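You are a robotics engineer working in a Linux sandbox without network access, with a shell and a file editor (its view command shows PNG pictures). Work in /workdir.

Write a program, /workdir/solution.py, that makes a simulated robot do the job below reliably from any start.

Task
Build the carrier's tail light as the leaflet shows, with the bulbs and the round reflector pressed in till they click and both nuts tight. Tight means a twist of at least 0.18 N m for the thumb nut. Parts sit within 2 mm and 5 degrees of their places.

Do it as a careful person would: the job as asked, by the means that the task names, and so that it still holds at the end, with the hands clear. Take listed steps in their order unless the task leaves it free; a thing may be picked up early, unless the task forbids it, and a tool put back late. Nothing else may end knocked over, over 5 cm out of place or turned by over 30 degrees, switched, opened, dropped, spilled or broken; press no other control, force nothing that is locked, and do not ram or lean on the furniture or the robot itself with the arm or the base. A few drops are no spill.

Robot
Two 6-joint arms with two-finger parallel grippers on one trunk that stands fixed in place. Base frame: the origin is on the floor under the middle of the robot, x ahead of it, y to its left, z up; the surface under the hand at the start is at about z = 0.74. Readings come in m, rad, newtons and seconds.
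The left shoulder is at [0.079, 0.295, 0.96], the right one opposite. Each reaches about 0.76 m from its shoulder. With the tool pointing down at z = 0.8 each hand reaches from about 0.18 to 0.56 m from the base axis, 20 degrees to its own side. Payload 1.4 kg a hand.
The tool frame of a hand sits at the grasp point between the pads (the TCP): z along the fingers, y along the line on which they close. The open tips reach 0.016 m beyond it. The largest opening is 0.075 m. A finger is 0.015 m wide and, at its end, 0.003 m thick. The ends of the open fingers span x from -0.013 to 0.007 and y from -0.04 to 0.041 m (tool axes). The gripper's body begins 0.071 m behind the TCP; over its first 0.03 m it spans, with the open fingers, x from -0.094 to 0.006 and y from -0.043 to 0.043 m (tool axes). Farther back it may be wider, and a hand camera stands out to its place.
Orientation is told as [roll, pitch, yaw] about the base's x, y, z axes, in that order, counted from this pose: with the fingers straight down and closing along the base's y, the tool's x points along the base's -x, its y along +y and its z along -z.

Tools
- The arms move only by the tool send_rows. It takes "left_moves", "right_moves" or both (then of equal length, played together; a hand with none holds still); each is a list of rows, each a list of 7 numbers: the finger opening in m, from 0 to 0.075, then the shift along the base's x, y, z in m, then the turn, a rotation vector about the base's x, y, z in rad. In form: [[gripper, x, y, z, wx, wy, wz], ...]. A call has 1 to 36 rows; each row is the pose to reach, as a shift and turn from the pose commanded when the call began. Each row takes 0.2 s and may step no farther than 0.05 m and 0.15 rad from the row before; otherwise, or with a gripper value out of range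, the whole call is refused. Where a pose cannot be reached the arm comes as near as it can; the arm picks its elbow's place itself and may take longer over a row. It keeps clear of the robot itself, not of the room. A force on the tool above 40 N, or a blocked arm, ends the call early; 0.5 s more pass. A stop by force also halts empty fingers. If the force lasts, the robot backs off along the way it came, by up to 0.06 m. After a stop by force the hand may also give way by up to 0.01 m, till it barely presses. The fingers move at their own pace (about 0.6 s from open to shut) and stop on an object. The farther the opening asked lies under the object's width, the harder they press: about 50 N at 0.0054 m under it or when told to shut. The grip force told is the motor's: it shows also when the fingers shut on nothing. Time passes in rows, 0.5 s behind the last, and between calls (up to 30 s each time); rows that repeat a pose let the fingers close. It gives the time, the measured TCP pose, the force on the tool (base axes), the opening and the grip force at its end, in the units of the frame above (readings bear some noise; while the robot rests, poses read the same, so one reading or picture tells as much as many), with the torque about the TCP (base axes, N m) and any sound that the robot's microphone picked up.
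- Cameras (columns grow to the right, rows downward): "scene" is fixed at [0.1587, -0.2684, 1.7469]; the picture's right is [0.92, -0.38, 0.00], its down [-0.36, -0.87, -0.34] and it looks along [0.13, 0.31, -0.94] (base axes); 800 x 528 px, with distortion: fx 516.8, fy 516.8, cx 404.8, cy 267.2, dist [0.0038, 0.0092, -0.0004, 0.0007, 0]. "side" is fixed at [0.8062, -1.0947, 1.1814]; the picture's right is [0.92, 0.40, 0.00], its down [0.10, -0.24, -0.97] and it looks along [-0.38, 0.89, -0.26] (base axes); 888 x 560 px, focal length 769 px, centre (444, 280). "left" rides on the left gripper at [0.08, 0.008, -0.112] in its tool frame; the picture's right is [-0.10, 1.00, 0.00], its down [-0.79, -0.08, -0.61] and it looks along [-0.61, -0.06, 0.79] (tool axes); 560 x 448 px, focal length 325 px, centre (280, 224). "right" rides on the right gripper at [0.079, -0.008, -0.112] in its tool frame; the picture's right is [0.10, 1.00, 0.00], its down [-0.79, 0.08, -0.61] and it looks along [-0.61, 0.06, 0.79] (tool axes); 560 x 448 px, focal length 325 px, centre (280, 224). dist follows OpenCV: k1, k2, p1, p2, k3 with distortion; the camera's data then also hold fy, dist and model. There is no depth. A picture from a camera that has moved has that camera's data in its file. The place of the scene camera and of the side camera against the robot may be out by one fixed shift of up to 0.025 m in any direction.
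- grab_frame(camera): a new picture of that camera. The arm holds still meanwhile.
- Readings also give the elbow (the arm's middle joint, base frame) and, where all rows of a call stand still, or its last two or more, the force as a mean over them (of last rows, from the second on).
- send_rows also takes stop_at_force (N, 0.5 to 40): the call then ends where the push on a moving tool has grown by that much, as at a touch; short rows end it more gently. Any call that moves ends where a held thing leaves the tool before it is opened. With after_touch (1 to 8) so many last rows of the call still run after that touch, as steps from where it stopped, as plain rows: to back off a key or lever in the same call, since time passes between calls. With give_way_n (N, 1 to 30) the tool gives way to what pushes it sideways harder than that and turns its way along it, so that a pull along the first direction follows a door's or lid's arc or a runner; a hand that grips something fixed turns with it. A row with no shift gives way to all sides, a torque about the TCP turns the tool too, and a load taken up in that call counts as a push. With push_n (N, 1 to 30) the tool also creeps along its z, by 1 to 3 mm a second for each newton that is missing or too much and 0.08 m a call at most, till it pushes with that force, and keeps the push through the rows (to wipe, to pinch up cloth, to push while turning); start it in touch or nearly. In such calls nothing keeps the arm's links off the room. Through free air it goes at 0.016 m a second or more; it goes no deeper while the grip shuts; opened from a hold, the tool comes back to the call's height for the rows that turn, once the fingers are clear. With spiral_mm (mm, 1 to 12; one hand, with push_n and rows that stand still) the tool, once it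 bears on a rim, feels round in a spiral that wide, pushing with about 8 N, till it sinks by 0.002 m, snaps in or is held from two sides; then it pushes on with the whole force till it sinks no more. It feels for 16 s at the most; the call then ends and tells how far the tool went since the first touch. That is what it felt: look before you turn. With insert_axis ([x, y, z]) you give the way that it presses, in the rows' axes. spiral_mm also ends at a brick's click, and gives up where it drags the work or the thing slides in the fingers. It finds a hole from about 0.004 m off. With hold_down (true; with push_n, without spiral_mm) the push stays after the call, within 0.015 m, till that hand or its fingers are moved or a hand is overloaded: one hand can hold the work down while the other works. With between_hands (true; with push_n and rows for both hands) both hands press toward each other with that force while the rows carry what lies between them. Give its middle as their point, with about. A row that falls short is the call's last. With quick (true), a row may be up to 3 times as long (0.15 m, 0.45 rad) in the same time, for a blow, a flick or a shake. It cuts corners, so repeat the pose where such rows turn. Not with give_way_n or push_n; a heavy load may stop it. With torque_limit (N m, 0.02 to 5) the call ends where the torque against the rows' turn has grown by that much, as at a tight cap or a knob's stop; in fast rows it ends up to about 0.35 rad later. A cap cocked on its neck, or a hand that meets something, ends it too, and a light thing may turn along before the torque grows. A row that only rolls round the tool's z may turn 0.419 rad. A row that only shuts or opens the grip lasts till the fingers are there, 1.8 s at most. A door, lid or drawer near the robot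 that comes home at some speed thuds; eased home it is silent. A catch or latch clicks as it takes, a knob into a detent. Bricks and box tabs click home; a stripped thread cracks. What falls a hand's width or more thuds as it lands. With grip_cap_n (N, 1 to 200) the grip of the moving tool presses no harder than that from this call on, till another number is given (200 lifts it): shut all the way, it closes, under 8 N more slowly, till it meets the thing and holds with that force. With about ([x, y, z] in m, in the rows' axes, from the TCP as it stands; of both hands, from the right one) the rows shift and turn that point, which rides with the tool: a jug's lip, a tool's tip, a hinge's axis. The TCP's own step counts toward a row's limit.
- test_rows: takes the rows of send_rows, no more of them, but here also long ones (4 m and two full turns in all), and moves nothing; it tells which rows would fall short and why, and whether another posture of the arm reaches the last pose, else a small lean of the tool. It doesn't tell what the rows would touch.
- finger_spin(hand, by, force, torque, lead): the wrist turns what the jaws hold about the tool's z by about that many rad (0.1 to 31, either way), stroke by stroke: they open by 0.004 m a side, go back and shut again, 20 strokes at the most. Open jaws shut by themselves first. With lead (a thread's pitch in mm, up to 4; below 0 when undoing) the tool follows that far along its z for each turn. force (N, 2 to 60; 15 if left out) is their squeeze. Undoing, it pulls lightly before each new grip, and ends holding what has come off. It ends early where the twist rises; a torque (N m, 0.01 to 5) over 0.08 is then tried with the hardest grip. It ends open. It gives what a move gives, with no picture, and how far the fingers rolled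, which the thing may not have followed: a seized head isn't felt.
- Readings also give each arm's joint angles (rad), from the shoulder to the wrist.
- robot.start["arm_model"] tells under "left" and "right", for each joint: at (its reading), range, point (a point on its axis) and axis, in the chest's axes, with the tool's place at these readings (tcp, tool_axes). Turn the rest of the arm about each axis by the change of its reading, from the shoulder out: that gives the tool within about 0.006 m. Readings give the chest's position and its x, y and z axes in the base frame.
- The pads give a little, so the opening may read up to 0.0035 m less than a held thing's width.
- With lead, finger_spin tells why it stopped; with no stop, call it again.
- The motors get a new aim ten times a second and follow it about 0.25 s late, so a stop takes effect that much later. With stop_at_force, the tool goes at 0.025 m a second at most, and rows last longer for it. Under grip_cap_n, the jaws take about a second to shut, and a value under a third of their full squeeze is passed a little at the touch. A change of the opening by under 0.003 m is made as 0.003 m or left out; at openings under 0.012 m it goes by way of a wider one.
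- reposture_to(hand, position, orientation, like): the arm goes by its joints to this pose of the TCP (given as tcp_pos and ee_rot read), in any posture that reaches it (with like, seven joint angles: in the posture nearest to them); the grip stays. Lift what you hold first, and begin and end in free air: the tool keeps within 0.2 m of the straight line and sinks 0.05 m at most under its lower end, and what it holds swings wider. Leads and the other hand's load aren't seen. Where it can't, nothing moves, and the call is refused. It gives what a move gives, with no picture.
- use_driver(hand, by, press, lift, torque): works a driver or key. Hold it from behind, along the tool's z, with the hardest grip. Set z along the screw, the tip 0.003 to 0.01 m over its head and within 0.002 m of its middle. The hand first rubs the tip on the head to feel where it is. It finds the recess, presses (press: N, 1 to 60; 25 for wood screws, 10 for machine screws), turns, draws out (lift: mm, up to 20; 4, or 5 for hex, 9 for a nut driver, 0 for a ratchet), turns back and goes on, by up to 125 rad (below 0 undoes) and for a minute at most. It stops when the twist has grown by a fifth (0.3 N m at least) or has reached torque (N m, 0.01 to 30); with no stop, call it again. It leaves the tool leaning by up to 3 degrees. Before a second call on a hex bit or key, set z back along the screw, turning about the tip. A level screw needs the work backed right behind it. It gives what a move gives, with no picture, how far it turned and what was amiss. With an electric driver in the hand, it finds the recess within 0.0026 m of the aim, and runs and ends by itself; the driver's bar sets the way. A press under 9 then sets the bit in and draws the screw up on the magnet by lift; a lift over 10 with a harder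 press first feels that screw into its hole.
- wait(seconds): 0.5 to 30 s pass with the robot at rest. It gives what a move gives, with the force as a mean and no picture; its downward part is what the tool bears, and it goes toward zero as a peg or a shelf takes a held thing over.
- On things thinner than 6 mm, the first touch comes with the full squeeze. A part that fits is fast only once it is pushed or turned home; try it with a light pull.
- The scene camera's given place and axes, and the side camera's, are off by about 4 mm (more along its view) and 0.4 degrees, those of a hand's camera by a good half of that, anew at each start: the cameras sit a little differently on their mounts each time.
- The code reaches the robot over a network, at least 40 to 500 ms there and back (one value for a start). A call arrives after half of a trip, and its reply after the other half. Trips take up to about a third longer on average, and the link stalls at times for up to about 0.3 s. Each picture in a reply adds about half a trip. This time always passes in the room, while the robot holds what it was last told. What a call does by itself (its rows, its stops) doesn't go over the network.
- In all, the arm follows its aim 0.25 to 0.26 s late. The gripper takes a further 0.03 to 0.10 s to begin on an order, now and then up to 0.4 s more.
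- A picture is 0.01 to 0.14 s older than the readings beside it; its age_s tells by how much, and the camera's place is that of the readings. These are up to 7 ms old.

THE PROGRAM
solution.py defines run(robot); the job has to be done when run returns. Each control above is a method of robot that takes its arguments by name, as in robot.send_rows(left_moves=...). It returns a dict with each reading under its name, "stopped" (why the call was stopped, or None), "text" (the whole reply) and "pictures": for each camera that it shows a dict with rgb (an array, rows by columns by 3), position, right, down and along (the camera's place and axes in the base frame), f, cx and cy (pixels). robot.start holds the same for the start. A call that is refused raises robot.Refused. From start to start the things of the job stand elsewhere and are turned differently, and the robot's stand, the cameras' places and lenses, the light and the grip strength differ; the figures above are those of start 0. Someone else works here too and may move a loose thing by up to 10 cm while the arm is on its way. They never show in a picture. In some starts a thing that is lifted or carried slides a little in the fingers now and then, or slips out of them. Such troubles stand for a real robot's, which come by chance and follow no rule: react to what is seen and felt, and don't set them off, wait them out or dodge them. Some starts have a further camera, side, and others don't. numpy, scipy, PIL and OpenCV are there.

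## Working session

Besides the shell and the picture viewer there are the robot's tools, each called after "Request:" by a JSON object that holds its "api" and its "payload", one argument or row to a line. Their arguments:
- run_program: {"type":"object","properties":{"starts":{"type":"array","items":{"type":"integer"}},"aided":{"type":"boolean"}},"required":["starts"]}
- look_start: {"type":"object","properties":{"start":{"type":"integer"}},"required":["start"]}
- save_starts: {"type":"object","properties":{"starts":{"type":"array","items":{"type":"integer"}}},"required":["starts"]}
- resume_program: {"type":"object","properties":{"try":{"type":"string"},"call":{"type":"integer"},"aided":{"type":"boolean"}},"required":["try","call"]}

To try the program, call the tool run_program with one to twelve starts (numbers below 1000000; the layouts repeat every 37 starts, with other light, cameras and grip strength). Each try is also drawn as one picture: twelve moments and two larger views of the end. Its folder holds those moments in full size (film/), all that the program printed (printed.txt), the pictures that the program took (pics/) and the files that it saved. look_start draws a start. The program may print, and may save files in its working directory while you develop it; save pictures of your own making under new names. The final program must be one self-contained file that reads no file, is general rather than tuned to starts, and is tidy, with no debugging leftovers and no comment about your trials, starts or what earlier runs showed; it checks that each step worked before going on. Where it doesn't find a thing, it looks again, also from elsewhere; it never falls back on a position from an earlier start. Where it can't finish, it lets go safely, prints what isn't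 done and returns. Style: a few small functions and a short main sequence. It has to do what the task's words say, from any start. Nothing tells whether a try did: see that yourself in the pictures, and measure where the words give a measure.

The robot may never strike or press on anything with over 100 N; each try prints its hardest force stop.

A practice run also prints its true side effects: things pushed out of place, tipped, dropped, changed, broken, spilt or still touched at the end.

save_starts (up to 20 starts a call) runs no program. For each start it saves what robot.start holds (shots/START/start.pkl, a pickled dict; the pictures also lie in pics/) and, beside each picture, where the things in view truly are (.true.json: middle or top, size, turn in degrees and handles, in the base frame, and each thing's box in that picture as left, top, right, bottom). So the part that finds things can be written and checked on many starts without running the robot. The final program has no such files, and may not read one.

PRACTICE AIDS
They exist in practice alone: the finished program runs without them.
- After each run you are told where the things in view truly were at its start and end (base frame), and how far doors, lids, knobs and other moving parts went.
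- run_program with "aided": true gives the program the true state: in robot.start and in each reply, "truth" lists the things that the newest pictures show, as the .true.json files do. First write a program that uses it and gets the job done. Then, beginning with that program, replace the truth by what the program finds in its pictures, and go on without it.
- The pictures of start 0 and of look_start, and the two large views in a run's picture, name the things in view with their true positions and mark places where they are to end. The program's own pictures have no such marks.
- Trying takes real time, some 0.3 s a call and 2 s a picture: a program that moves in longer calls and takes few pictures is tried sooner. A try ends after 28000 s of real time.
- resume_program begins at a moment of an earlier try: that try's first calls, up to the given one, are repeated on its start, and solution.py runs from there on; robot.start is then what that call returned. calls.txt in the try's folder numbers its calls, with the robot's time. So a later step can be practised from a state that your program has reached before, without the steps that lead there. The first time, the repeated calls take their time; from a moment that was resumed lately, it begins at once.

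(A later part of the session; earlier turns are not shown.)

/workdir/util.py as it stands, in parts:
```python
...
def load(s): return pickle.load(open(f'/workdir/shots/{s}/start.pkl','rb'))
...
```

View /workdir/tmp/a.png

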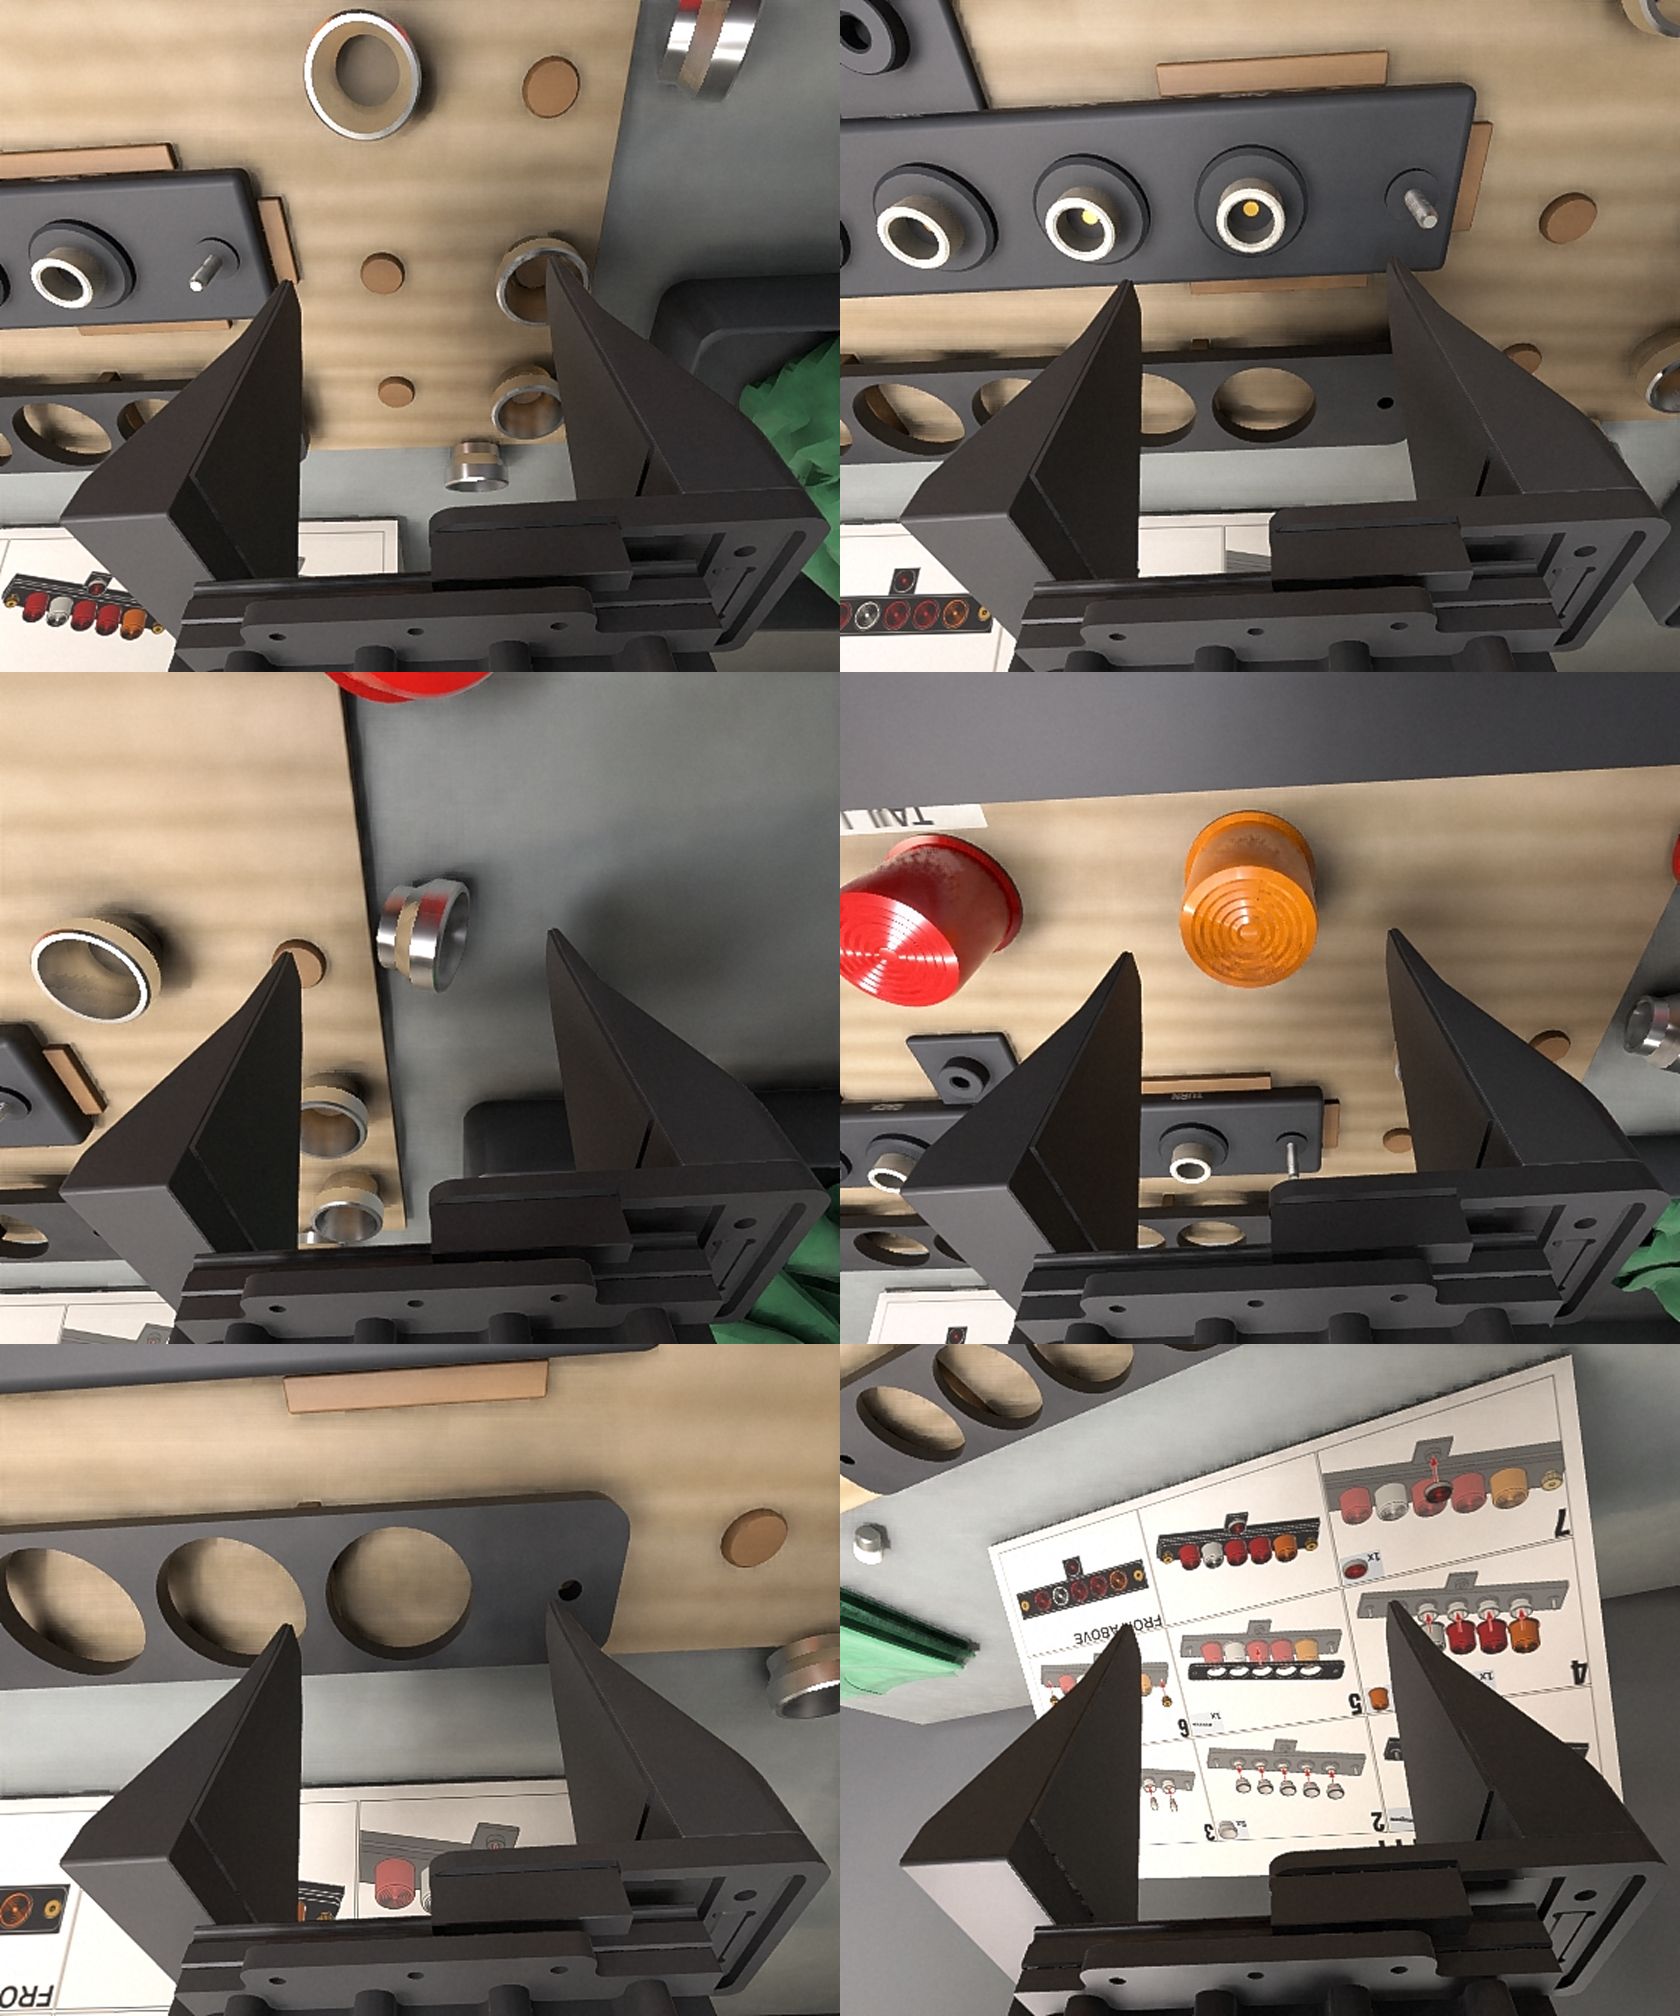

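View /workdir/tmp/b.png

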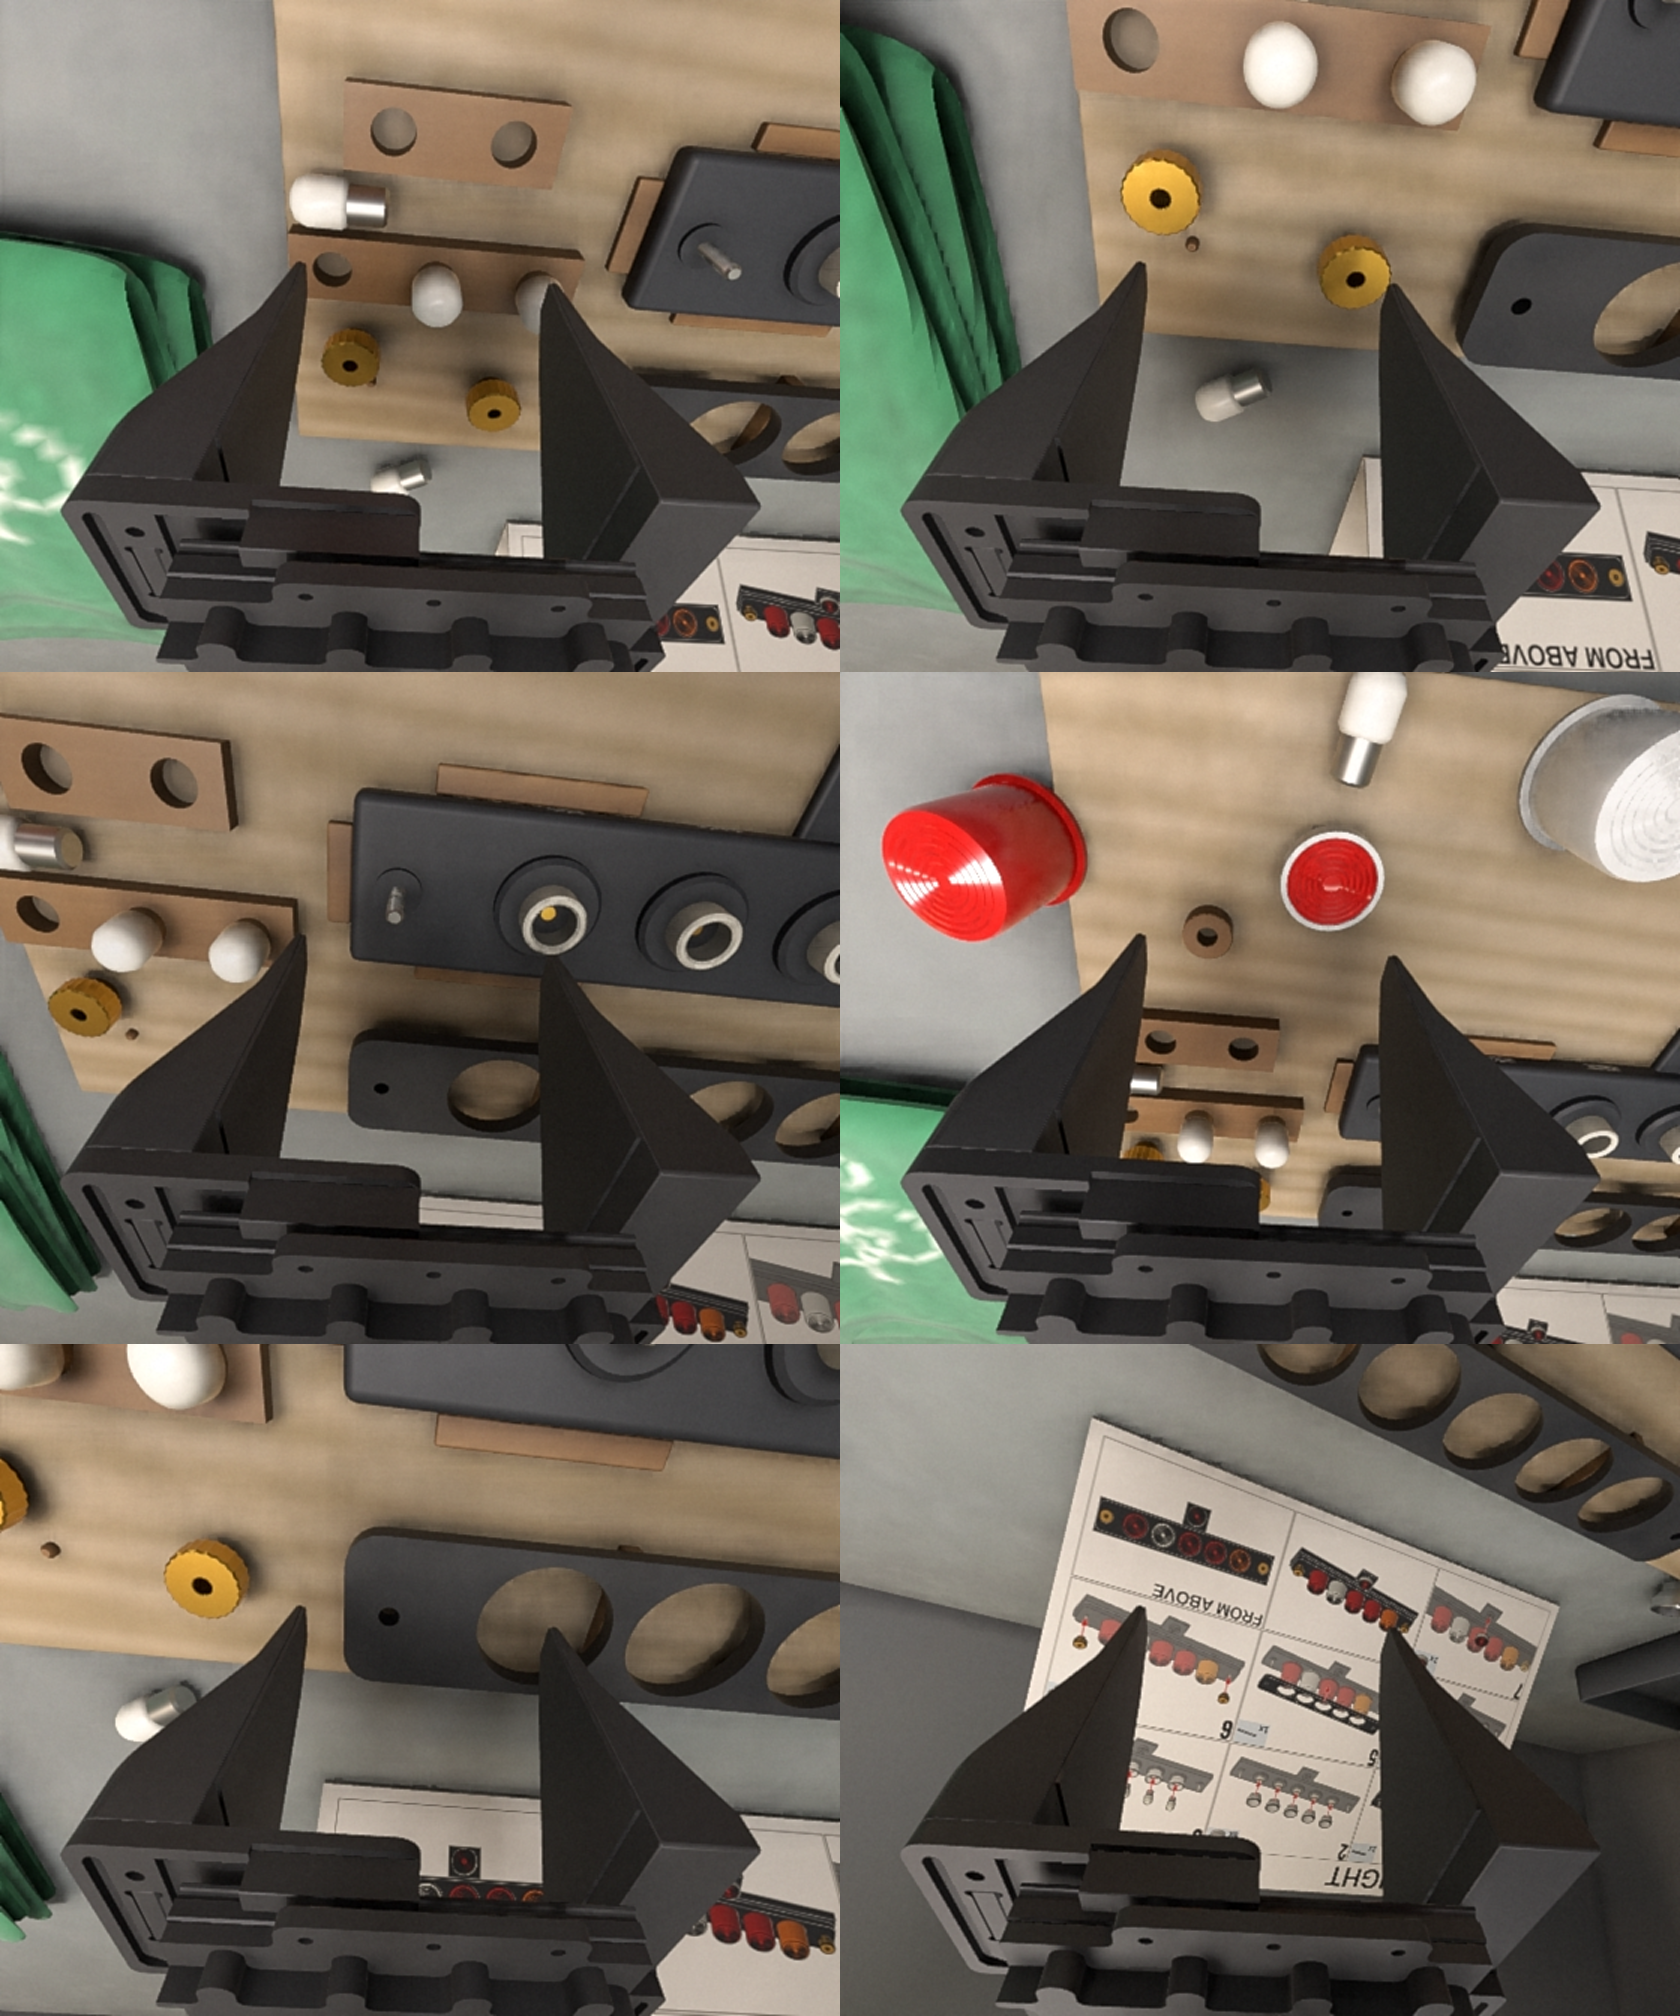

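```bash
cd /workdir; cat > kin.py <<'E'
import numpy as np
from scipy.spatial.transform import Rotation as Rot
DOWN=np.diag([-1.,1,-1])
SIDE={'left':1,'right':-1}
UPPER,FORE,DROP,STEP=0.2640,0.2522,0.0740,0.0200
WRIST=np.array([-0.0439,0,-0.1662])
def rot(v): return Rot.from_rotvec(v).as_matrix()
def Rz(a): return rot([0,0,a])
def Ry(a): return rot([0,a,0])
def Rx(a): return rot([a,0,0])
def T(R=np.eye(3),p=(0,0,0)):
    M=np.eye(4); M[:3,:3]=R; M[:3,3]=p; return M
def tool(p,yaw=0,lean=0,side=0): return T(Rz(yaw)@Ry(-lean)@Rx(side)@DOWN,p)
def read_pose(r,h): return T(Rot.from_euler('xyz',r[h+'_ee_rot']).as_matrix()@DOWN,r[h+'_tcp_pos'])
def cam_pose(p): return T(np.array([p['right'],p['down'],p['along']]).T,p['position'])
def ik(M,h):
    """joint angles: heading, upper-arm elevation, elbow bend, wrist bend, side swing, roll"""
    R=M[...,:3,:3]; W=M[...,:3,3]+R@WRIST-[0.06,0.3*SIDE[h],0.96]
    a=np.arctan2(W[...,1],W[...,0]); c,s=np.cos(a),np.sin(a)
    z=R[...,:,2]; zf=c*z[...,0]+s*z[...,1]; zn=-s*z[...,0]+c*z[...,1]
    lean=np.arctan2(zf,-z[...,2]); swing=np.arcsin(np.clip(zn,-1,1))
    e5=np.stack([np.cos(lean)*c,np.cos(lean)*s,np.sin(lean)],-1)
    roll=np.arctan2(-(R[...,:,1]*e5).sum(-1),-(R[...,:,0]*e5).sum(-1))
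    u=np.hypot(W[...,0],W[...,1])-STEP-DROP*np.sin(lean); v=W[...,2]+DROP*np.cos(lean)
    d=np.hypot(u,v)
    bend=np.arccos(np.clip((d*d-UPPER**2-FORE**2)/(2*UPPER*FORE),-1,1))
    elev=np.arctan2(v,u)+np.arctan2(FORE*np.sin(bend),UPPER+FORE*np.cos(bend))
    return np.stack([a,elev,bend,lean-(elev-bend),swing,roll],-1)
def fk(q,h,all=False):
    M=T(Rz(q[0]),[0.06,0.3*SIDE[h],0.96]); F=[M]
    M=M@T(Ry(-q[1]),[STEP,0,0]); F.append(M)
    M=M@T(Ry(q[2]),[UPPER,0,0]); F.append(M)
    M=M@T(Ry(-q[3]),[FORE,0,0]); F.append(M)
    M=M@T(Rx(q[4]),[0,0,-DROP]); F.append(M)
    M=M@T(Rz(-q[5])); F.append(M)
    M=M@T(DOWN)@T(p=-WRIST)
    return (M,F) if all else M
E
python3 -c "
from util import *; from kin import *
np.set_printoptions(precision=4,suppress=True,linewidth=160)
L=pickle.load(open('runs/003_start0/log.pkl','rb'))
for l in L[1:]:
    h=list(l['pictures'])[0]; M=read_pose(l,h); q=ik(M,h); j=np.delete(l[h+'_joint angles'],2)
    print(h,q,j,np.abs(fk(q,h)-M).max().round(5))
    print('     ',(np.linalg.inv(M)@cam_pose(l['pictures'][h]))[:3].T.ravel())
" | sed -n '1,4p;13,14p;17,20p;29,30p'
```

```text
left [-0.0788  1.1486  1.6826  0.5313 -0.0052  0.0718] [0.079 0.422 1.922 0.801 1.566 0.072] 0.14312
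      [-0.0976  0.9952  0.001  -0.7899 -0.0767 -0.6085 -0.6054 -0.0602  0.7936  0.0792  0.0074 -0.1125]
left [-0.433   0.9375  1.404   0.4739 -0.0065  0.433 ] [0.433 0.634 1.642 0.859 1.566 0.433] 0.76176
      [-0.0978  0.9951  0.001  -0.7885 -0.0769 -0.6103 -0.6072 -0.0605  0.7922  0.0788  0.0072 -0.1121]
left [-0.4747  1.2369  1.3885  0.7441  0.0783  0.1157] [0.475 0.333 1.628 0.586 1.649 0.115] 0.20943
      [-0.0958  0.9955  0.0014 -0.7889 -0.0751 -0.6098 -0.6069 -0.0596  0.7926  0.079   0.0077 -0.112 ]
right [ 0.0025  1.4872  1.8081  0.3239 -0.     -0.0025] [0.002 0.082 2.049 1.007 1.571 0.002] 0.00497
      [ 0.0995  0.9951  0.0004 -0.7884  0.0791 -0.6101 -0.6071  0.0604  0.7923  0.0798 -0.0073 -0.1131]
right [ 0.1321  1.0394  1.5887  0.5476  0.0022 -0.1321] [0.133 0.531 1.829 0.784 1.569 0.131] 0.26113
      [ 0.0982  0.9952  0.0003 -0.7885  0.0779 -0.6101 -0.6072  0.0596  0.7923  0.0797 -0.0078 -0.1138]
right [ 0.4885  1.26    1.4354  0.7627 -0.0875 -0.1201] [0.489 0.311 1.676 0.569 1.658 0.12 ] 0.21631
      [ 0.0978  0.9952 -0.0019 -0.7901  0.0764 -0.6082 -0.6052  0.061   0.7938  0.0791 -0.0075 -0.1129]
```

```bash
cd /workdir; sed -i 's/M=M@T(Rz(-q\[5\]))/M=M@T(Rz(q[5]))/' kin.py; cat >> kin.py <<'E'
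LO=np.array([-2.5,-0.45,0.15,-0.17,-1.5,-2.03]); HI=np.array([2.5,3.0,2.78,2.83,1.5,2.03])
def ok(q): return ((q>LO)&(q<HI)).all(-1)
def rows_for(C,poses,g):
    return [[g,*(P[:3,3]-C[:3,3]),*Rot.from_matrix(P[:3,:3]@C[:3,:3].T).as_rotvec()] for P in poses]
def line(A,B,v=0.045,w=0.14):
    d=B[:3,3]-A[:3,3]; r=Rot.from_matrix(B[:3,:3]@A[:3,:3].T).as_rotvec()
    n=int(max(np.linalg.norm(d)/v,np.linalg.norm(r)/w))+1
    return [T(rot(r*k/n)@A[:3,:3],A[:3,3]+d*k/n) for k in range(1,n+1)]
E
cat > solution.py <<'E'
import sys; sys.path.insert(0,'/workdir')
import numpy as np, pickle, time, os
from kin import *
LOG=[]
def run(robot):
    t0=time.time()
    st=dict(robot.start); cmd={h:read_pose(st,h) for h in SIDE}
    b=[t for t in st['truth'] if t['name']=='lens bezel'][0]['centre']; o=np.array([b[0]-.09,b[1],0])
    def send(h,poses,g=.075):
        r=robot.send_rows(**{h+'_moves':rows_for(cmd[h],poses,g)}); cmd[h]=poses[-1]; st.update(r)
        LOG.append({**r,'h':h,'cmd':cmd[h],'pictures':{}})
        if r['stopped']: print(r['stopped'])
    def shot(c):
        r=robot.grab_frame(camera=c); LOG[-1]['pictures']={k:dict(v) for k,v in r['pictures'].items()}
    rng=np.random.default_rng(int(b[0]*100))
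    park={h:tool([.27,.46*SIDE[h],.98]) for h in SIDE}
    for h in SIDE: send(h,line(cmd[h],park[h]))
    shot('scene')
    pts=np.array([[0,0,.016,1],[-.094,.045,-.071,1],[-.094,-.045,-.071,1],[.1,0,-.09,1],[0,.04,.016,1],[0,-.04,.016,1]])
    for h in SIDE:
        n=0
        while n<26:
            P=tool([rng.uniform(.24,.48),SIDE[h]*rng.uniform(-.1,.33)+o[1],rng.uniform(.83,.92)],rng.uniform(-1.6,1.6),rng.uniform(-.45,.6),rng.normal()*.25)
            path=line(cmd[h],P)
            if not all(ok(ik(X,h)) and (pts@X.T)[:,2].min()>.815 and (pts@X.T)[:,0].min()>.17 and (pts@X.T)[:,0].max()<o[0]+.19 for X in path): continue
            C=LOG[-1]; cam=(P@[.08,0,-.112,1])[:3]; al=P[:3,:3]@[-.5,0,.86]; hit=cam+al*(.76-cam[2])/al[2]
            if al[2]>-.4 or abs(hit[0]-o[0])>.11 or abs(hit[1]-o[1])>.3 or len(path)>12: continue
            send(h,path); shot(h); n+=1
        send(h,line(cmd[h],tool([.36,.2*SIDE[h],.88])))
        base=cmd[h]
        for k in range(25):
            s=[.001,.002,.004,.01][k%4]
            P=T(rot(rng.normal(size=3)*s*2)@cmd[h][:3,:3],cmd[h][:3,3]+rng.normal(size=3)*s)
            send(h,line(cmd[h],P))
            if k%5==4: LOG.append({**robot.wait(seconds=1),'h':h,'cmd':cmd[h],'pictures':{}})
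        send(h,line(cmd[h],park[h]))
    pickle.dump(LOG,open('log.pkl','wb')); print(time.time()-t0,t0)
E
```

```text
(no output)
```

Request:
{"api": "run_program", "payload": {
  "starts": [0,33,36],
  "aided": true
}}

```text
start 0: the program ran to its end; ended at 214 s after 171 calls; force stops 0; side effects: none; picture: runs/004_start0/film.png
truly, at the start (base frame, m): reflector cup middle [0.463, 0.322, 0.76], turned -90.0 degrees; orange lens middle [0.221, 0.174, 0.773], turned 143.0 degrees; reflector cup middle [0.52, 0.297, 0.756], turned 88.0 degrees; red lens middle [0.223, 0.051, 0.773], turned 91.0 degrees; reflector cup middle [0.391, 0.322, 0.76], turned -90.0 degrees; red lens middle [0.254, -0.33, 0.769], turned -54.0 degrees; reflector cup middle [0.31, 0.257, 0.76], turned 57.0 degrees; white lens middle [0.206, -0.108, 0.773], turned 121.0 degrees; reflector cup middle [0.305, 0.37, 0.757], turned -161.0 degrees; red lens middle [0.211, 0.37, 0.769], turned 144.0 degrees; lens bezel middle [0.47, 0.02, 0.763], turned -90.0 degrees; push-fit bulb middle [0.4, -0.206, 0.767], turned -90.0 degrees; push-fit bulb middle [0.4, -0.248, 0.767], turned -90.0 degrees; push-fit bulb middle [0.541, -0.251, 0.749], turned 123.0 degrees; push-fit bulb middle [0.198, -0.198, 0.758], turned -6.0 degrees; push-fit bulb middle [0.372, -0.287, 0.758], turned 87.0 degrees
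truly, at the end (base frame, m): reflector cup middle [0.463, 0.322, 0.76], turned -90.0 degrees; orange lens middle [0.221, 0.174, 0.773], turned 143.0 degrees; reflector cup middle [0.52, 0.297, 0.756], turned 88.0 degrees; red lens middle [0.223, 0.051, 0.773], turned 91.0 degrees; reflector cup middle [0.391, 0.322, 0.76], turned -90.0 degrees; red lens middle [0.254, -0.33, 0.769], turned -54.0 degrees; reflector cup middle [0.31, 0.257, 0.76], turned 57.0 degrees; white lens middle [0.206, -0.108, 0.773], turned 121.0 degrees; reflector cup middle [0.305, 0.37, 0.757], turned -161.0 degrees; red lens middle [0.211, 0.37, 0.769], turned 144.0 degrees; lens bezel middle [0.47, 0.02, 0.763], turned -90.0 degrees; push-fit bulb middle [0.4, -0.206, 0.767], turned -90.0 degrees; push-fit bulb middle [0.4, -0.248, 0.767], turned -90.0 degrees; push-fit bulb middle [0.541, -0.251, 0.749], turned 123.0 degrees; push-fit bulb middle [0.198, -0.198, 0.758], turned -6.0 degrees; push-fit bulb middle [0.372, -0.287, 0.758], turned 87.0 degrees
156.11255502700806 1798682687.6498456

start 33: the program ran to its end; ended at 264 s after 171 calls; force stops 0; side effects: none; picture: runs/004_start33/film.png
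truly, at the start (base frame, m): reflector cup middle [0.659, 0.197, 0.751], turned -169.0 degrees; orange lens middle [0.298, 0.186, 0.773], turned 118.0 degrees; reflector cup middle [0.563, 0.204, 0.76], turned -90.0 degrees; red lens middle [0.329, 0.068, 0.773], turned -90.0 degrees; reflector cup middle [0.408, 0.21, 0.76], turned -141.0 degrees; red lens middle [0.297, -0.167, 0.773], turned -162.0 degrees; reflector cup middle [0.491, 0.204, 0.76], turned -90.0 degrees; white lens middle [0.303, -0.048, 0.773], turned -108.0 degrees; reflector cup middle [0.323, 0.311, 0.756], turned 129.0 degrees; red lens middle [0.452, 0.296, 0.773], turned 178.0 degrees; lens bezel middle [0.57, -0.03, 0.763], turned -90.0 degrees; push-fit bulb middle [0.608, -0.339, 0.758], turned 148.0 degrees; push-fit bulb middle [0.5, -0.298, 0.767], turned -90.0 degrees; push-fit bulb middle [0.5, -0.34, 0.767], turned -90.0 degrees; push-fit bulb middle [0.284, -0.267, 0.758], turned 5.0 degrees; push-fit bulb middle [0.329, -0.316, 0.759], turned -29.0 degrees
truly, at the end (base frame, m): reflector cup middle [0.659, 0.197, 0.751], turned -169.0 degrees; orange lens middle [0.298, 0.186, 0.773], turned 118.0 degrees; reflector cup middle [0.563, 0.204, 0.76], turned -90.0 degrees; red lens middle [0.329, 0.068, 0.773], turned -90.0 degrees; reflector cup middle [0.408, 0.21, 0.76], turned -141.0 degrees; red lens middle [0.297, -0.167, 0.773], turned -162.0 degrees; reflector cup middle [0.491, 0.204, 0.76], turned -90.0 degrees; white lens middle [0.303, -0.048, 0.773], turned -108.0 degrees; reflector cup middle [0.323, 0.311, 0.756], turned 129.0 degrees; red lens middle [0.452, 0.296, 0.773], turned 178.0 degrees; lens bezel middle [0.57, -0.03, 0.763], turned -90.0 degrees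; push-fit bulb middle [0.608, -0.339, 0.758], turned 148.0 degrees; push-fit bulb middle [0.5, -0.298, 0.767], turned -90.0 degrees; push-fit bulb middle [0.5, -0.34, 0.767], turned -90.0 degrees; push-fit bulb middle [0.284, -0.267, 0.758], turned 5.0 degrees; push-fit bulb middle [0.329, -0.316, 0.759], turned -29.0 degrees
177.12698411941528 1798682688.125775

start 36: the program ran to its end; ended at 183 s after 171 calls; force stops 0; side effects: none; picture: runs/004_start36/film.png
truly, at the start (base frame, m): reflector cup middle [0.572, 0.301, 0.756], turned 72.0 degrees; orange lens middle [0.279, 0.202, 0.773], turned -90.0 degrees; reflector cup middle [0.506, 0.293, 0.76], turned 68.0 degrees; red lens middle [0.24, 0.109, 0.773], turned 90.0 degrees; reflector cup middle [0.441, 0.322, 0.76], turned -90.0 degrees; red lens middle [0.258, -0.168, 0.773], turned 165.0 degrees; reflector cup middle [0.353, 0.248, 0.76], turned -159.0 degrees; white lens middle [0.279, -0.078, 0.773], turned -90.0 degrees; reflector cup middle [0.312, 0.336, 0.76], turned -5.0 degrees; red lens middle [0.253, 0.021, 0.773], turned -126.0 degrees; lens bezel middle [0.52, 0.02, 0.763], turned -90.0 degrees; push-fit bulb middle [0.58, -0.19, 0.749], turned -74.0 degrees; push-fit bulb middle [0.479, -0.21, 0.759], turned -10.0 degrees; push-fit bulb middle [0.503, -0.251, 0.758], turned 108.0 degrees; push-fit bulb middle [0.251, -0.249, 0.758], turned 74.0 degrees; push-fit bulb middle [0.365, -0.25, 0.758], turned -37.0 degrees
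truly, at the end (base frame, m): reflector cup middle [0.572, 0.301, 0.756], turned 72.0 degrees; orange lens middle [0.279, 0.202, 0.773], turned -90.0 degrees; reflector cup middle [0.506, 0.293, 0.76], turned 68.0 degrees; red lens middle [0.24, 0.109, 0.773], turned 90.0 degrees; reflector cup middle [0.441, 0.322, 0.76], turned -90.0 degrees; red lens middle [0.258, -0.168, 0.773], turned 165.0 degrees; reflector cup middle [0.353, 0.248, 0.76], turned -159.0 degrees; white lens middle [0.279, -0.078, 0.773], turned -90.0 degrees; reflector cup middle [0.312, 0.336, 0.76], turned -5.0 degrees; red lens middle [0.253, 0.021, 0.773], turned -126.0 degrees; lens bezel middle [0.52, 0.02, 0.763], turned -90.0 degrees; push-fit bulb middle [0.58, -0.19, 0.749], turned -74.0 degrees; push-fit bulb middle [0.479, -0.21, 0.759], turned -10.0 degrees; push-fit bulb middle [0.503, -0.251, 0.758], turned 108.0 degrees; push-fit bulb middle [0.251, -0.249, 0.758], turned 74.0 degrees; push-fit bulb middle [0.365, -0.25, 0.758], turned -37.0 degrees
136.56729888916016 1798682687.7419837
```

```bash
cd /workdir; tail runs/*/printed.txt -n 2 | cut -c1-200
```

```text
==> runs/003_start0/printed.txt <==
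shot right ['right'] 0.52
right hand would fall short: row 1 (row 1: the arm can't take that pose from this posture; short by 0.143 m and 0.0 rad; no clear posture reaches the last pose from here)

==> runs/004_start0/printed.txt <==
156.11255502700806 1798682687.6498456

==> runs/004_start33/printed.txt <==
177.12698411941528 1798682688.125775

==> runs/004_start36/printed.txt <==
136.56729888916016 1798682687.7419837
```

```bash
cd /workdir; cat > tmp/fr.py <<'E'
from util import *; from kin import *
import sys
np.set_printoptions(precision=1,suppress=True,linewidth=180)
def jac(q,h):
    M=fk(q,h); J=np.zeros((6,6))
    for i in range(6):
        d=q.copy(); d[i]+=1e-5; N=fk(d,h); J[:3,i]=(N-M)[:3,3]/1e-5; J[3:,i]=Rot.from_matrix(N[:3,:3]@M[:3,:3].T).as_rotvec()/1e-5
    return J
def qread(l,h):
    j=np.delete(l[h+'_joint angles'],2); s=SIDE[h]
    return np.array([-s*j[0],np.pi/2-j[1],j[2]-.2395,1.3313-j[3],s*(j[4]-np.pi/2),s*j[5]])
if __name__=='__main__':
  for s in (0,33,36):
    L=pickle.load(open(f'runs/004_start{s}/log.pkl','rb'))
    for h in SIDE:
        E=[];Tq=[];D=[];off=[];prev=None;big=[]
        for l in L:
            if l['h']!=h: continue
            q=qread(l,h); qc=ik(l['cmd'],h); tau=jac(q,h).T@np.r_[l[h+'_contact_force'],l[h+'_ft_torque']]
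            off.append(fk(q,h)[:3,3]-l[h+'_tcp_pos'])
            if prev is not None: E.append(qc-q);Tq.append(tau);D.append(qc-prev[0]);big.append(q-prev[1])
            prev=qc,q
        E,Tq,D,big=map(np.array,(E,Tq,D,big))
        print(s,h,'fk off',np.mean(off,0)*1e3,np.std(off,0)*1e3)
        for i in range(6):
            m=np.abs(D[:,i])>.1; k=np.polyfit(E[:,i],Tq[:,i],1); sg=np.sign(D[m,i]); f=np.polyfit(sg,E[m,i],1)
            print('  j',i,'Kp %.1f off %.1f mrad res %.2f Nm'%(k[0],-k[1]/k[0]*1e3,np.std(Tq[:,i]-np.polyval(k,E[:,i]))),' lag %.1f bias %.1f sd %.1f'%(f[0]*1e3,f[1]*1e3,np.std(E[m,i]-np.polyval(f,sg))*1e3))
        if s==0 and h=='left':
            for a,b,c in list(zip(D,big,E))[27:]: print(a*1e3,b*1e3,c*1e3)
E
PYTHONPATH=. python3 tmp/fr.py
```

```text
Traceback (most recent call last):
  File "/workdir/tmp/fr.py", line 1, in <module>
    from util import *; from kin import *
    ^^^^^^^^^^^^^^^^^^
  File "/workdir/util.py", line 1, in <module>
    import pickle,json,cv2,numpy as np
ModuleNotFoundError: No module named 'cv2'
```

```bash
cd /workdir; echo $PYTHONPATH; cat > py <<'E'
#!/bin/bash
PYTHONPATH=/workdir:$PYTHONPATH OMP_NUM_THREADS=1 OPENBLAS_NUM_THREADS=1 exec python3 "$@"
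E
chmod +x py; ./py tmp/fr.py
```

```text
0 left fk off [-0.   0.1 -0. ] [0.3 0.3 0.2]
  j 0 Kp -7.0 off -21.2 mrad res 0.35 Nm  lag 3.0 bias -8.7 sd 6.8
  j 1 Kp -10.9 off -2.0 mrad res 0.63 Nm  lag 7.6 bias 0.1 sd 10.2
  j 2 Kp 36.1 off 3.4 mrad res 1.68 Nm  lag 5.9 bias -0.7 sd 15.1
  j 3 Kp -39.9 off -3.0 mrad res 1.21 Nm  lag -0.3 bias -3.9 sd 11.7
  j 4 Kp 1.6 off 18.9 mrad res 0.13 Nm  lag 3.3 bias 7.5 sd 5.6
  j 5 Kp -10.5 off -3.2 mrad res 0.14 Nm  lag 2.4 bias -9.0 sd 4.4
[-2.  -0.1 -0.8 -2.8  1.7  2.2] [-2.  7.  1. -1.  0.  2.] [ -9.    4.    7.1  -3.6   8.5 -11.8]
[ 1.5 15.4  7.  -2.7 -2.4 -7.8] [ 4. 12.  7. -2. -5. -9.] [-11.5   7.4   7.1  -4.3  11.1 -10.6]
[ 16.6  16.4  24.7  21.9  -3.9 -16.4] [ 12.  15.  25.  21.   0. -12.] [ -6.9   8.8   6.8  -3.4   7.2 -15. ]
[ 29.9 -28.2  -6.4   1.2  16.7 -17.3] [ 33. -15.  -2.   0.  10. -23.] [-10.   -4.4   2.4  -2.2  13.9  -9.3]
[-3.7 -0.6 -2.3 -2.3  2.8  3.8] [-3. -2.  0.  0.  0.  0.] [-10.7  -3.1   0.   -4.6  16.7  -5.5]
[0. 0. 0. 0. 0. 0.] [ 1.  2.  0. -2.  0.  0.] [-11.7  -5.1   0.   -2.6  16.7  -5.5]
[ 6.1 -0.6  6.8 11.3 -5.3 -9.9] [ 6. -5.  0.  7.  0. -5.] [-11.5  -0.6   6.9   1.7  11.4 -10.4]
[-5.1 18.1 17.   5.5 20.9  5.7] [-4.  7. 14.  5. 19.  2.] [-12.6  10.5   9.9   2.2  13.3  -6.7]
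[-10.   11.5  17.   35.6   2.6   2.1] [-3. 12. 17. 35.  2. -2.] [-19.6  10.    9.9   2.7  13.9  -2.6]
[-0.2  3.7  4.5  1.5 -4.7  2.3] [-2.  1.  2.  0. -2.  3.] [-17.8  12.7  12.4   4.2  11.2  -3.3]
[ 4.5  0.1 -6.1 -7.9 -3.8 -0.3] [ 3.  2.  0. -2. -7.  0.] [-16.3  10.8   6.3  -1.7  14.3  -3.6]
[0. 0. 0. 0. 0. 0.] [-1.  2.  0.  0.  2.  0.] [-15.3   8.8   6.3  -1.7  12.3  -3.6]
[-9.4 26.5 22.7  5.3  4.4 12.1] [-7. 26. 21.  9.  4.  9.] [-17.7   9.3   8.   -5.4  12.7  -0.5]
[-12.  -12.9 -25.  -38.7  17.7  13.4] [-14.  -2. -23. -42.  17.  12.] [-15.6  -1.6   6.   -2.1  13.4   0.9]
[ 0.7 -3.4 -2.2 -0.4  2.   0.8] [ 0.  0.  0.  0.  0. -1.] [-14.9  -5.    3.8  -2.5  15.4   2.7]
[-13.9  -1.8  -1.9  -0.4   4.   14.6] [-14.  -7.  -1.   0.   5.  22.] [-14.9   0.2   3.   -2.9  14.4  -4.7]
[  5.3  -4.  -36.2 -22.9   7.2   0.4] [  3.  -5. -32. -15.   5.   0.] [-12.5   1.1  -1.2 -10.8  16.6  -4.3]
[0. 0. 0. 0. 0. 0.] [0. 0. 0. 1. 0. 0.] [-12.5   1.1  -1.2 -11.8  16.6  -4.3]
[-13.2   5.8  86.1  78.3  35.1  -7.8] [-10.   0.  77.  68.  30.  -5.] [-15.8   6.9   7.9  -1.5  21.6  -7. ]
[ 0.8  4.1  2.7 -2.7  0.5 -5.1] [-2.  0.  2. -1.  5.  3.] [-12.9  11.    8.6  -3.1  17.1 -15.1]
[-1.4 -2.2  6.2 11.4 -5.1  3.4] [ 0.  2.  7.  8. -1. -7.] [-14.4   6.8   7.8   0.3  13.   -4.7]
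[  8.1 -10.4  11.3  24.8   5.   -7.5] [ 3.  0. 14. 27.  7. -5.] [-9.2 -3.6  5.1 -1.9 11.  -7.2]
[-19.4 -59.1 -92.7 -63.1  11.8  11.6] [-12. -54. -82. -55.   7.  11.] [-16.7  -8.7  -5.5 -10.   15.7  -6.5]
[0. 0. 0. 0. 0. 0.] [0. 0. 0. 0. 0. 0.] [-16.7  -8.7  -5.5 -10.   15.7  -6.5]
[-2.7 -4.  -0.6  2.2  0.2 -0.6] [-5. -5.  0.  0. -2. -2.] [-14.3  -7.7  -6.1  -7.8  17.9  -5.2]
[ 1.8 -2.5 -4.2  1.2 -6.4 -7.6] [ 4. -6. -9.  2.  0. -5.] [-16.5  -4.2  -1.4  -8.6  11.5  -7.7]
[-12.7  19.   23.9  12.7   3.2  19. ] [-11.  11.  21.   7.   0.  10.] [-18.2   3.9   1.6  -2.9  14.8   1.2]
[ 4.1 -8.  46.3 80.1 12.8 10.2] [ 5.  0. 40. 74. 12. 14.] [-19.2  -4.1   7.8   3.2  15.6  -2.5]
[-0.6  2.3  2.2 -0.3 -1.1  0.8] [-5. -2.  4.  3.  0.  0.] [-14.8   0.2   6.   -0.1  14.5  -1.7]
[0. 0. 0. 0. 0. 0.] [2. 0. 0. 0. 0. 0.] [-16.8   0.2   6.   -0.1  14.5  -1.7]
[ 872.1  298.9 -146.5 -479.  -115.7 -867.6] [ 857.  285. -151. -480. -105. -853.] [ -1.7  14.   10.5   0.9   3.8 -16.3]
0 right fk off [ 0.1 -0.  -0.1] [0.2 0.2 0.2]
  j 0 Kp -15.7 off 2.5 mrad res 0.34 Nm  lag 1.0 bias -0.8 sd 4.8
  j 1 Kp -12.5 off -10.1 mrad res 0.62 Nm  lag 3.9 bias 1.4 sd 11.8
  j 2 Kp -11.5 off 18.3 mrad res 1.66 Nm  lag 0.8 bias 0.2 sd 15.1
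  j 3 Kp 22.2 off 6.3 mrad res 1.18 Nm  lag 3.0 bias 0.4 sd 6.7
  j 4 Kp -6.4 off 0.3 mrad res 0.14 Nm  lag 3.1 bias 0.6 sd 2.2
  j 5 Kp -4.0 off 8.9 mrad res 0.15 Nm  lag 1.3 bias 2.1 sd 4.6
33 left fk off [ 0. -0. -0.] [0.3 0.2 0.3]
  j 0 Kp -6.8 off 1.4 mrad res 0.27 Nm  lag 1.1 bias -1.4 sd 4.6
  j 1 Kp 28.4 off -0.5 mrad res 0.53 Nm  lag 7.4 bias -6.6 sd 7.1
  j 2 Kp -51.5 off -1.7 mrad res 1.42 Nm  lag 9.7 bias -7.5 sd 8.7
  j 3 Kp 39.5 off 3.5 mrad res 1.07 Nm  lag 6.0 bias -3.7 sd 7.9
  j 4 Kp -4.5 off -0.3 mrad res 0.13 Nm  lag 3.1 bias 1.0 sd 3.3
  j 5 Kp -11.7 off 0.8 mrad res 0.16 Nm  lag 5.0 bias 1.2 sd 4.7
33 right fk off [ 0. -0. -0.] [0.3 0.3 0.2]
  j 0 Kp -8.3 off -7.1 mrad res 0.33 Nm  lag 1.7 bias 1.3 sd 3.0
  j 1 Kp 30.2 off 5.6 mrad res 0.47 Nm  lag 4.0 bias -1.5 sd 5.8
  j 2 Kp -110.3 off 3.0 mrad res 1.22 Nm  lag 3.1 bias -2.4 sd 7.6
  j 3 Kp 77.8 off 5.2 mrad res 0.92 Nm  lag 2.0 bias -1.6 sd 5.6
  j 4 Kp -8.4 off -1.4 mrad res 0.13 Nm  lag 4.4 bias -0.0 sd 2.3
  j 5 Kp -12.6 off 1.9 mrad res 0.14 Nm  lag 2.9 bias -0.3 sd 3.4
36 left fk off [-0.  0. -0.] [0.2 0.2 0.2]
  j 0 Kp -3.3 off -3.1 mrad res 0.27 Nm  lag 2.6 bias 0.9 sd 3.2
  j 1 Kp 19.1 off 10.1 mrad res 0.61 Nm  lag 5.4 bias -2.3 sd 6.1
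  j 2 Kp -98.0 off 1.5 mrad res 1.49 Nm  lag 3.9 bias -2.0 sd 6.7
  j 3 Kp 26.8 off 4.1 mrad res 1.16 Nm  lag 1.9 bias -2.0 sd 4.3
  j 4 Kp -8.9 off -2.5 mrad res 0.12 Nm  lag 3.1 bias -0.6 sd 2.1
  j 5 Kp -8.6 off 1.2 mrad res 0.12 Nm  lag 2.8 bias -0.7 sd 3.4
36 right fk off [ 0.  -0.  -0.1] [0.3 0.2 0.2]
  j 0 Kp -23.4 off -0.5 mrad res 0.36 Nm  lag 1.7 bias 1.1 sd 2.1
  j 1 Kp 32.7 off 2.6 mrad res 0.53 Nm  lag 6.1 bias -2.8 sd 4.9
  j 2 Kp -83.9 off -4.0 mrad res 1.41 Nm  lag 6.5 bias -5.2 sd 7.4
  j 3 Kp 67.5 off -2.8 mrad res 1.08 Nm  lag 2.6 bias -3.6 sd 4.6
  j 4 Kp -13.6 off 1.4 mrad res 0.13 Nm  lag 1.9 bias 1.1 sd 3.5
  j 5 Kp -16.7 off 0.1 mrad res 0.13 Nm  lag 4.5 bias -0.2 sd 3.1
```

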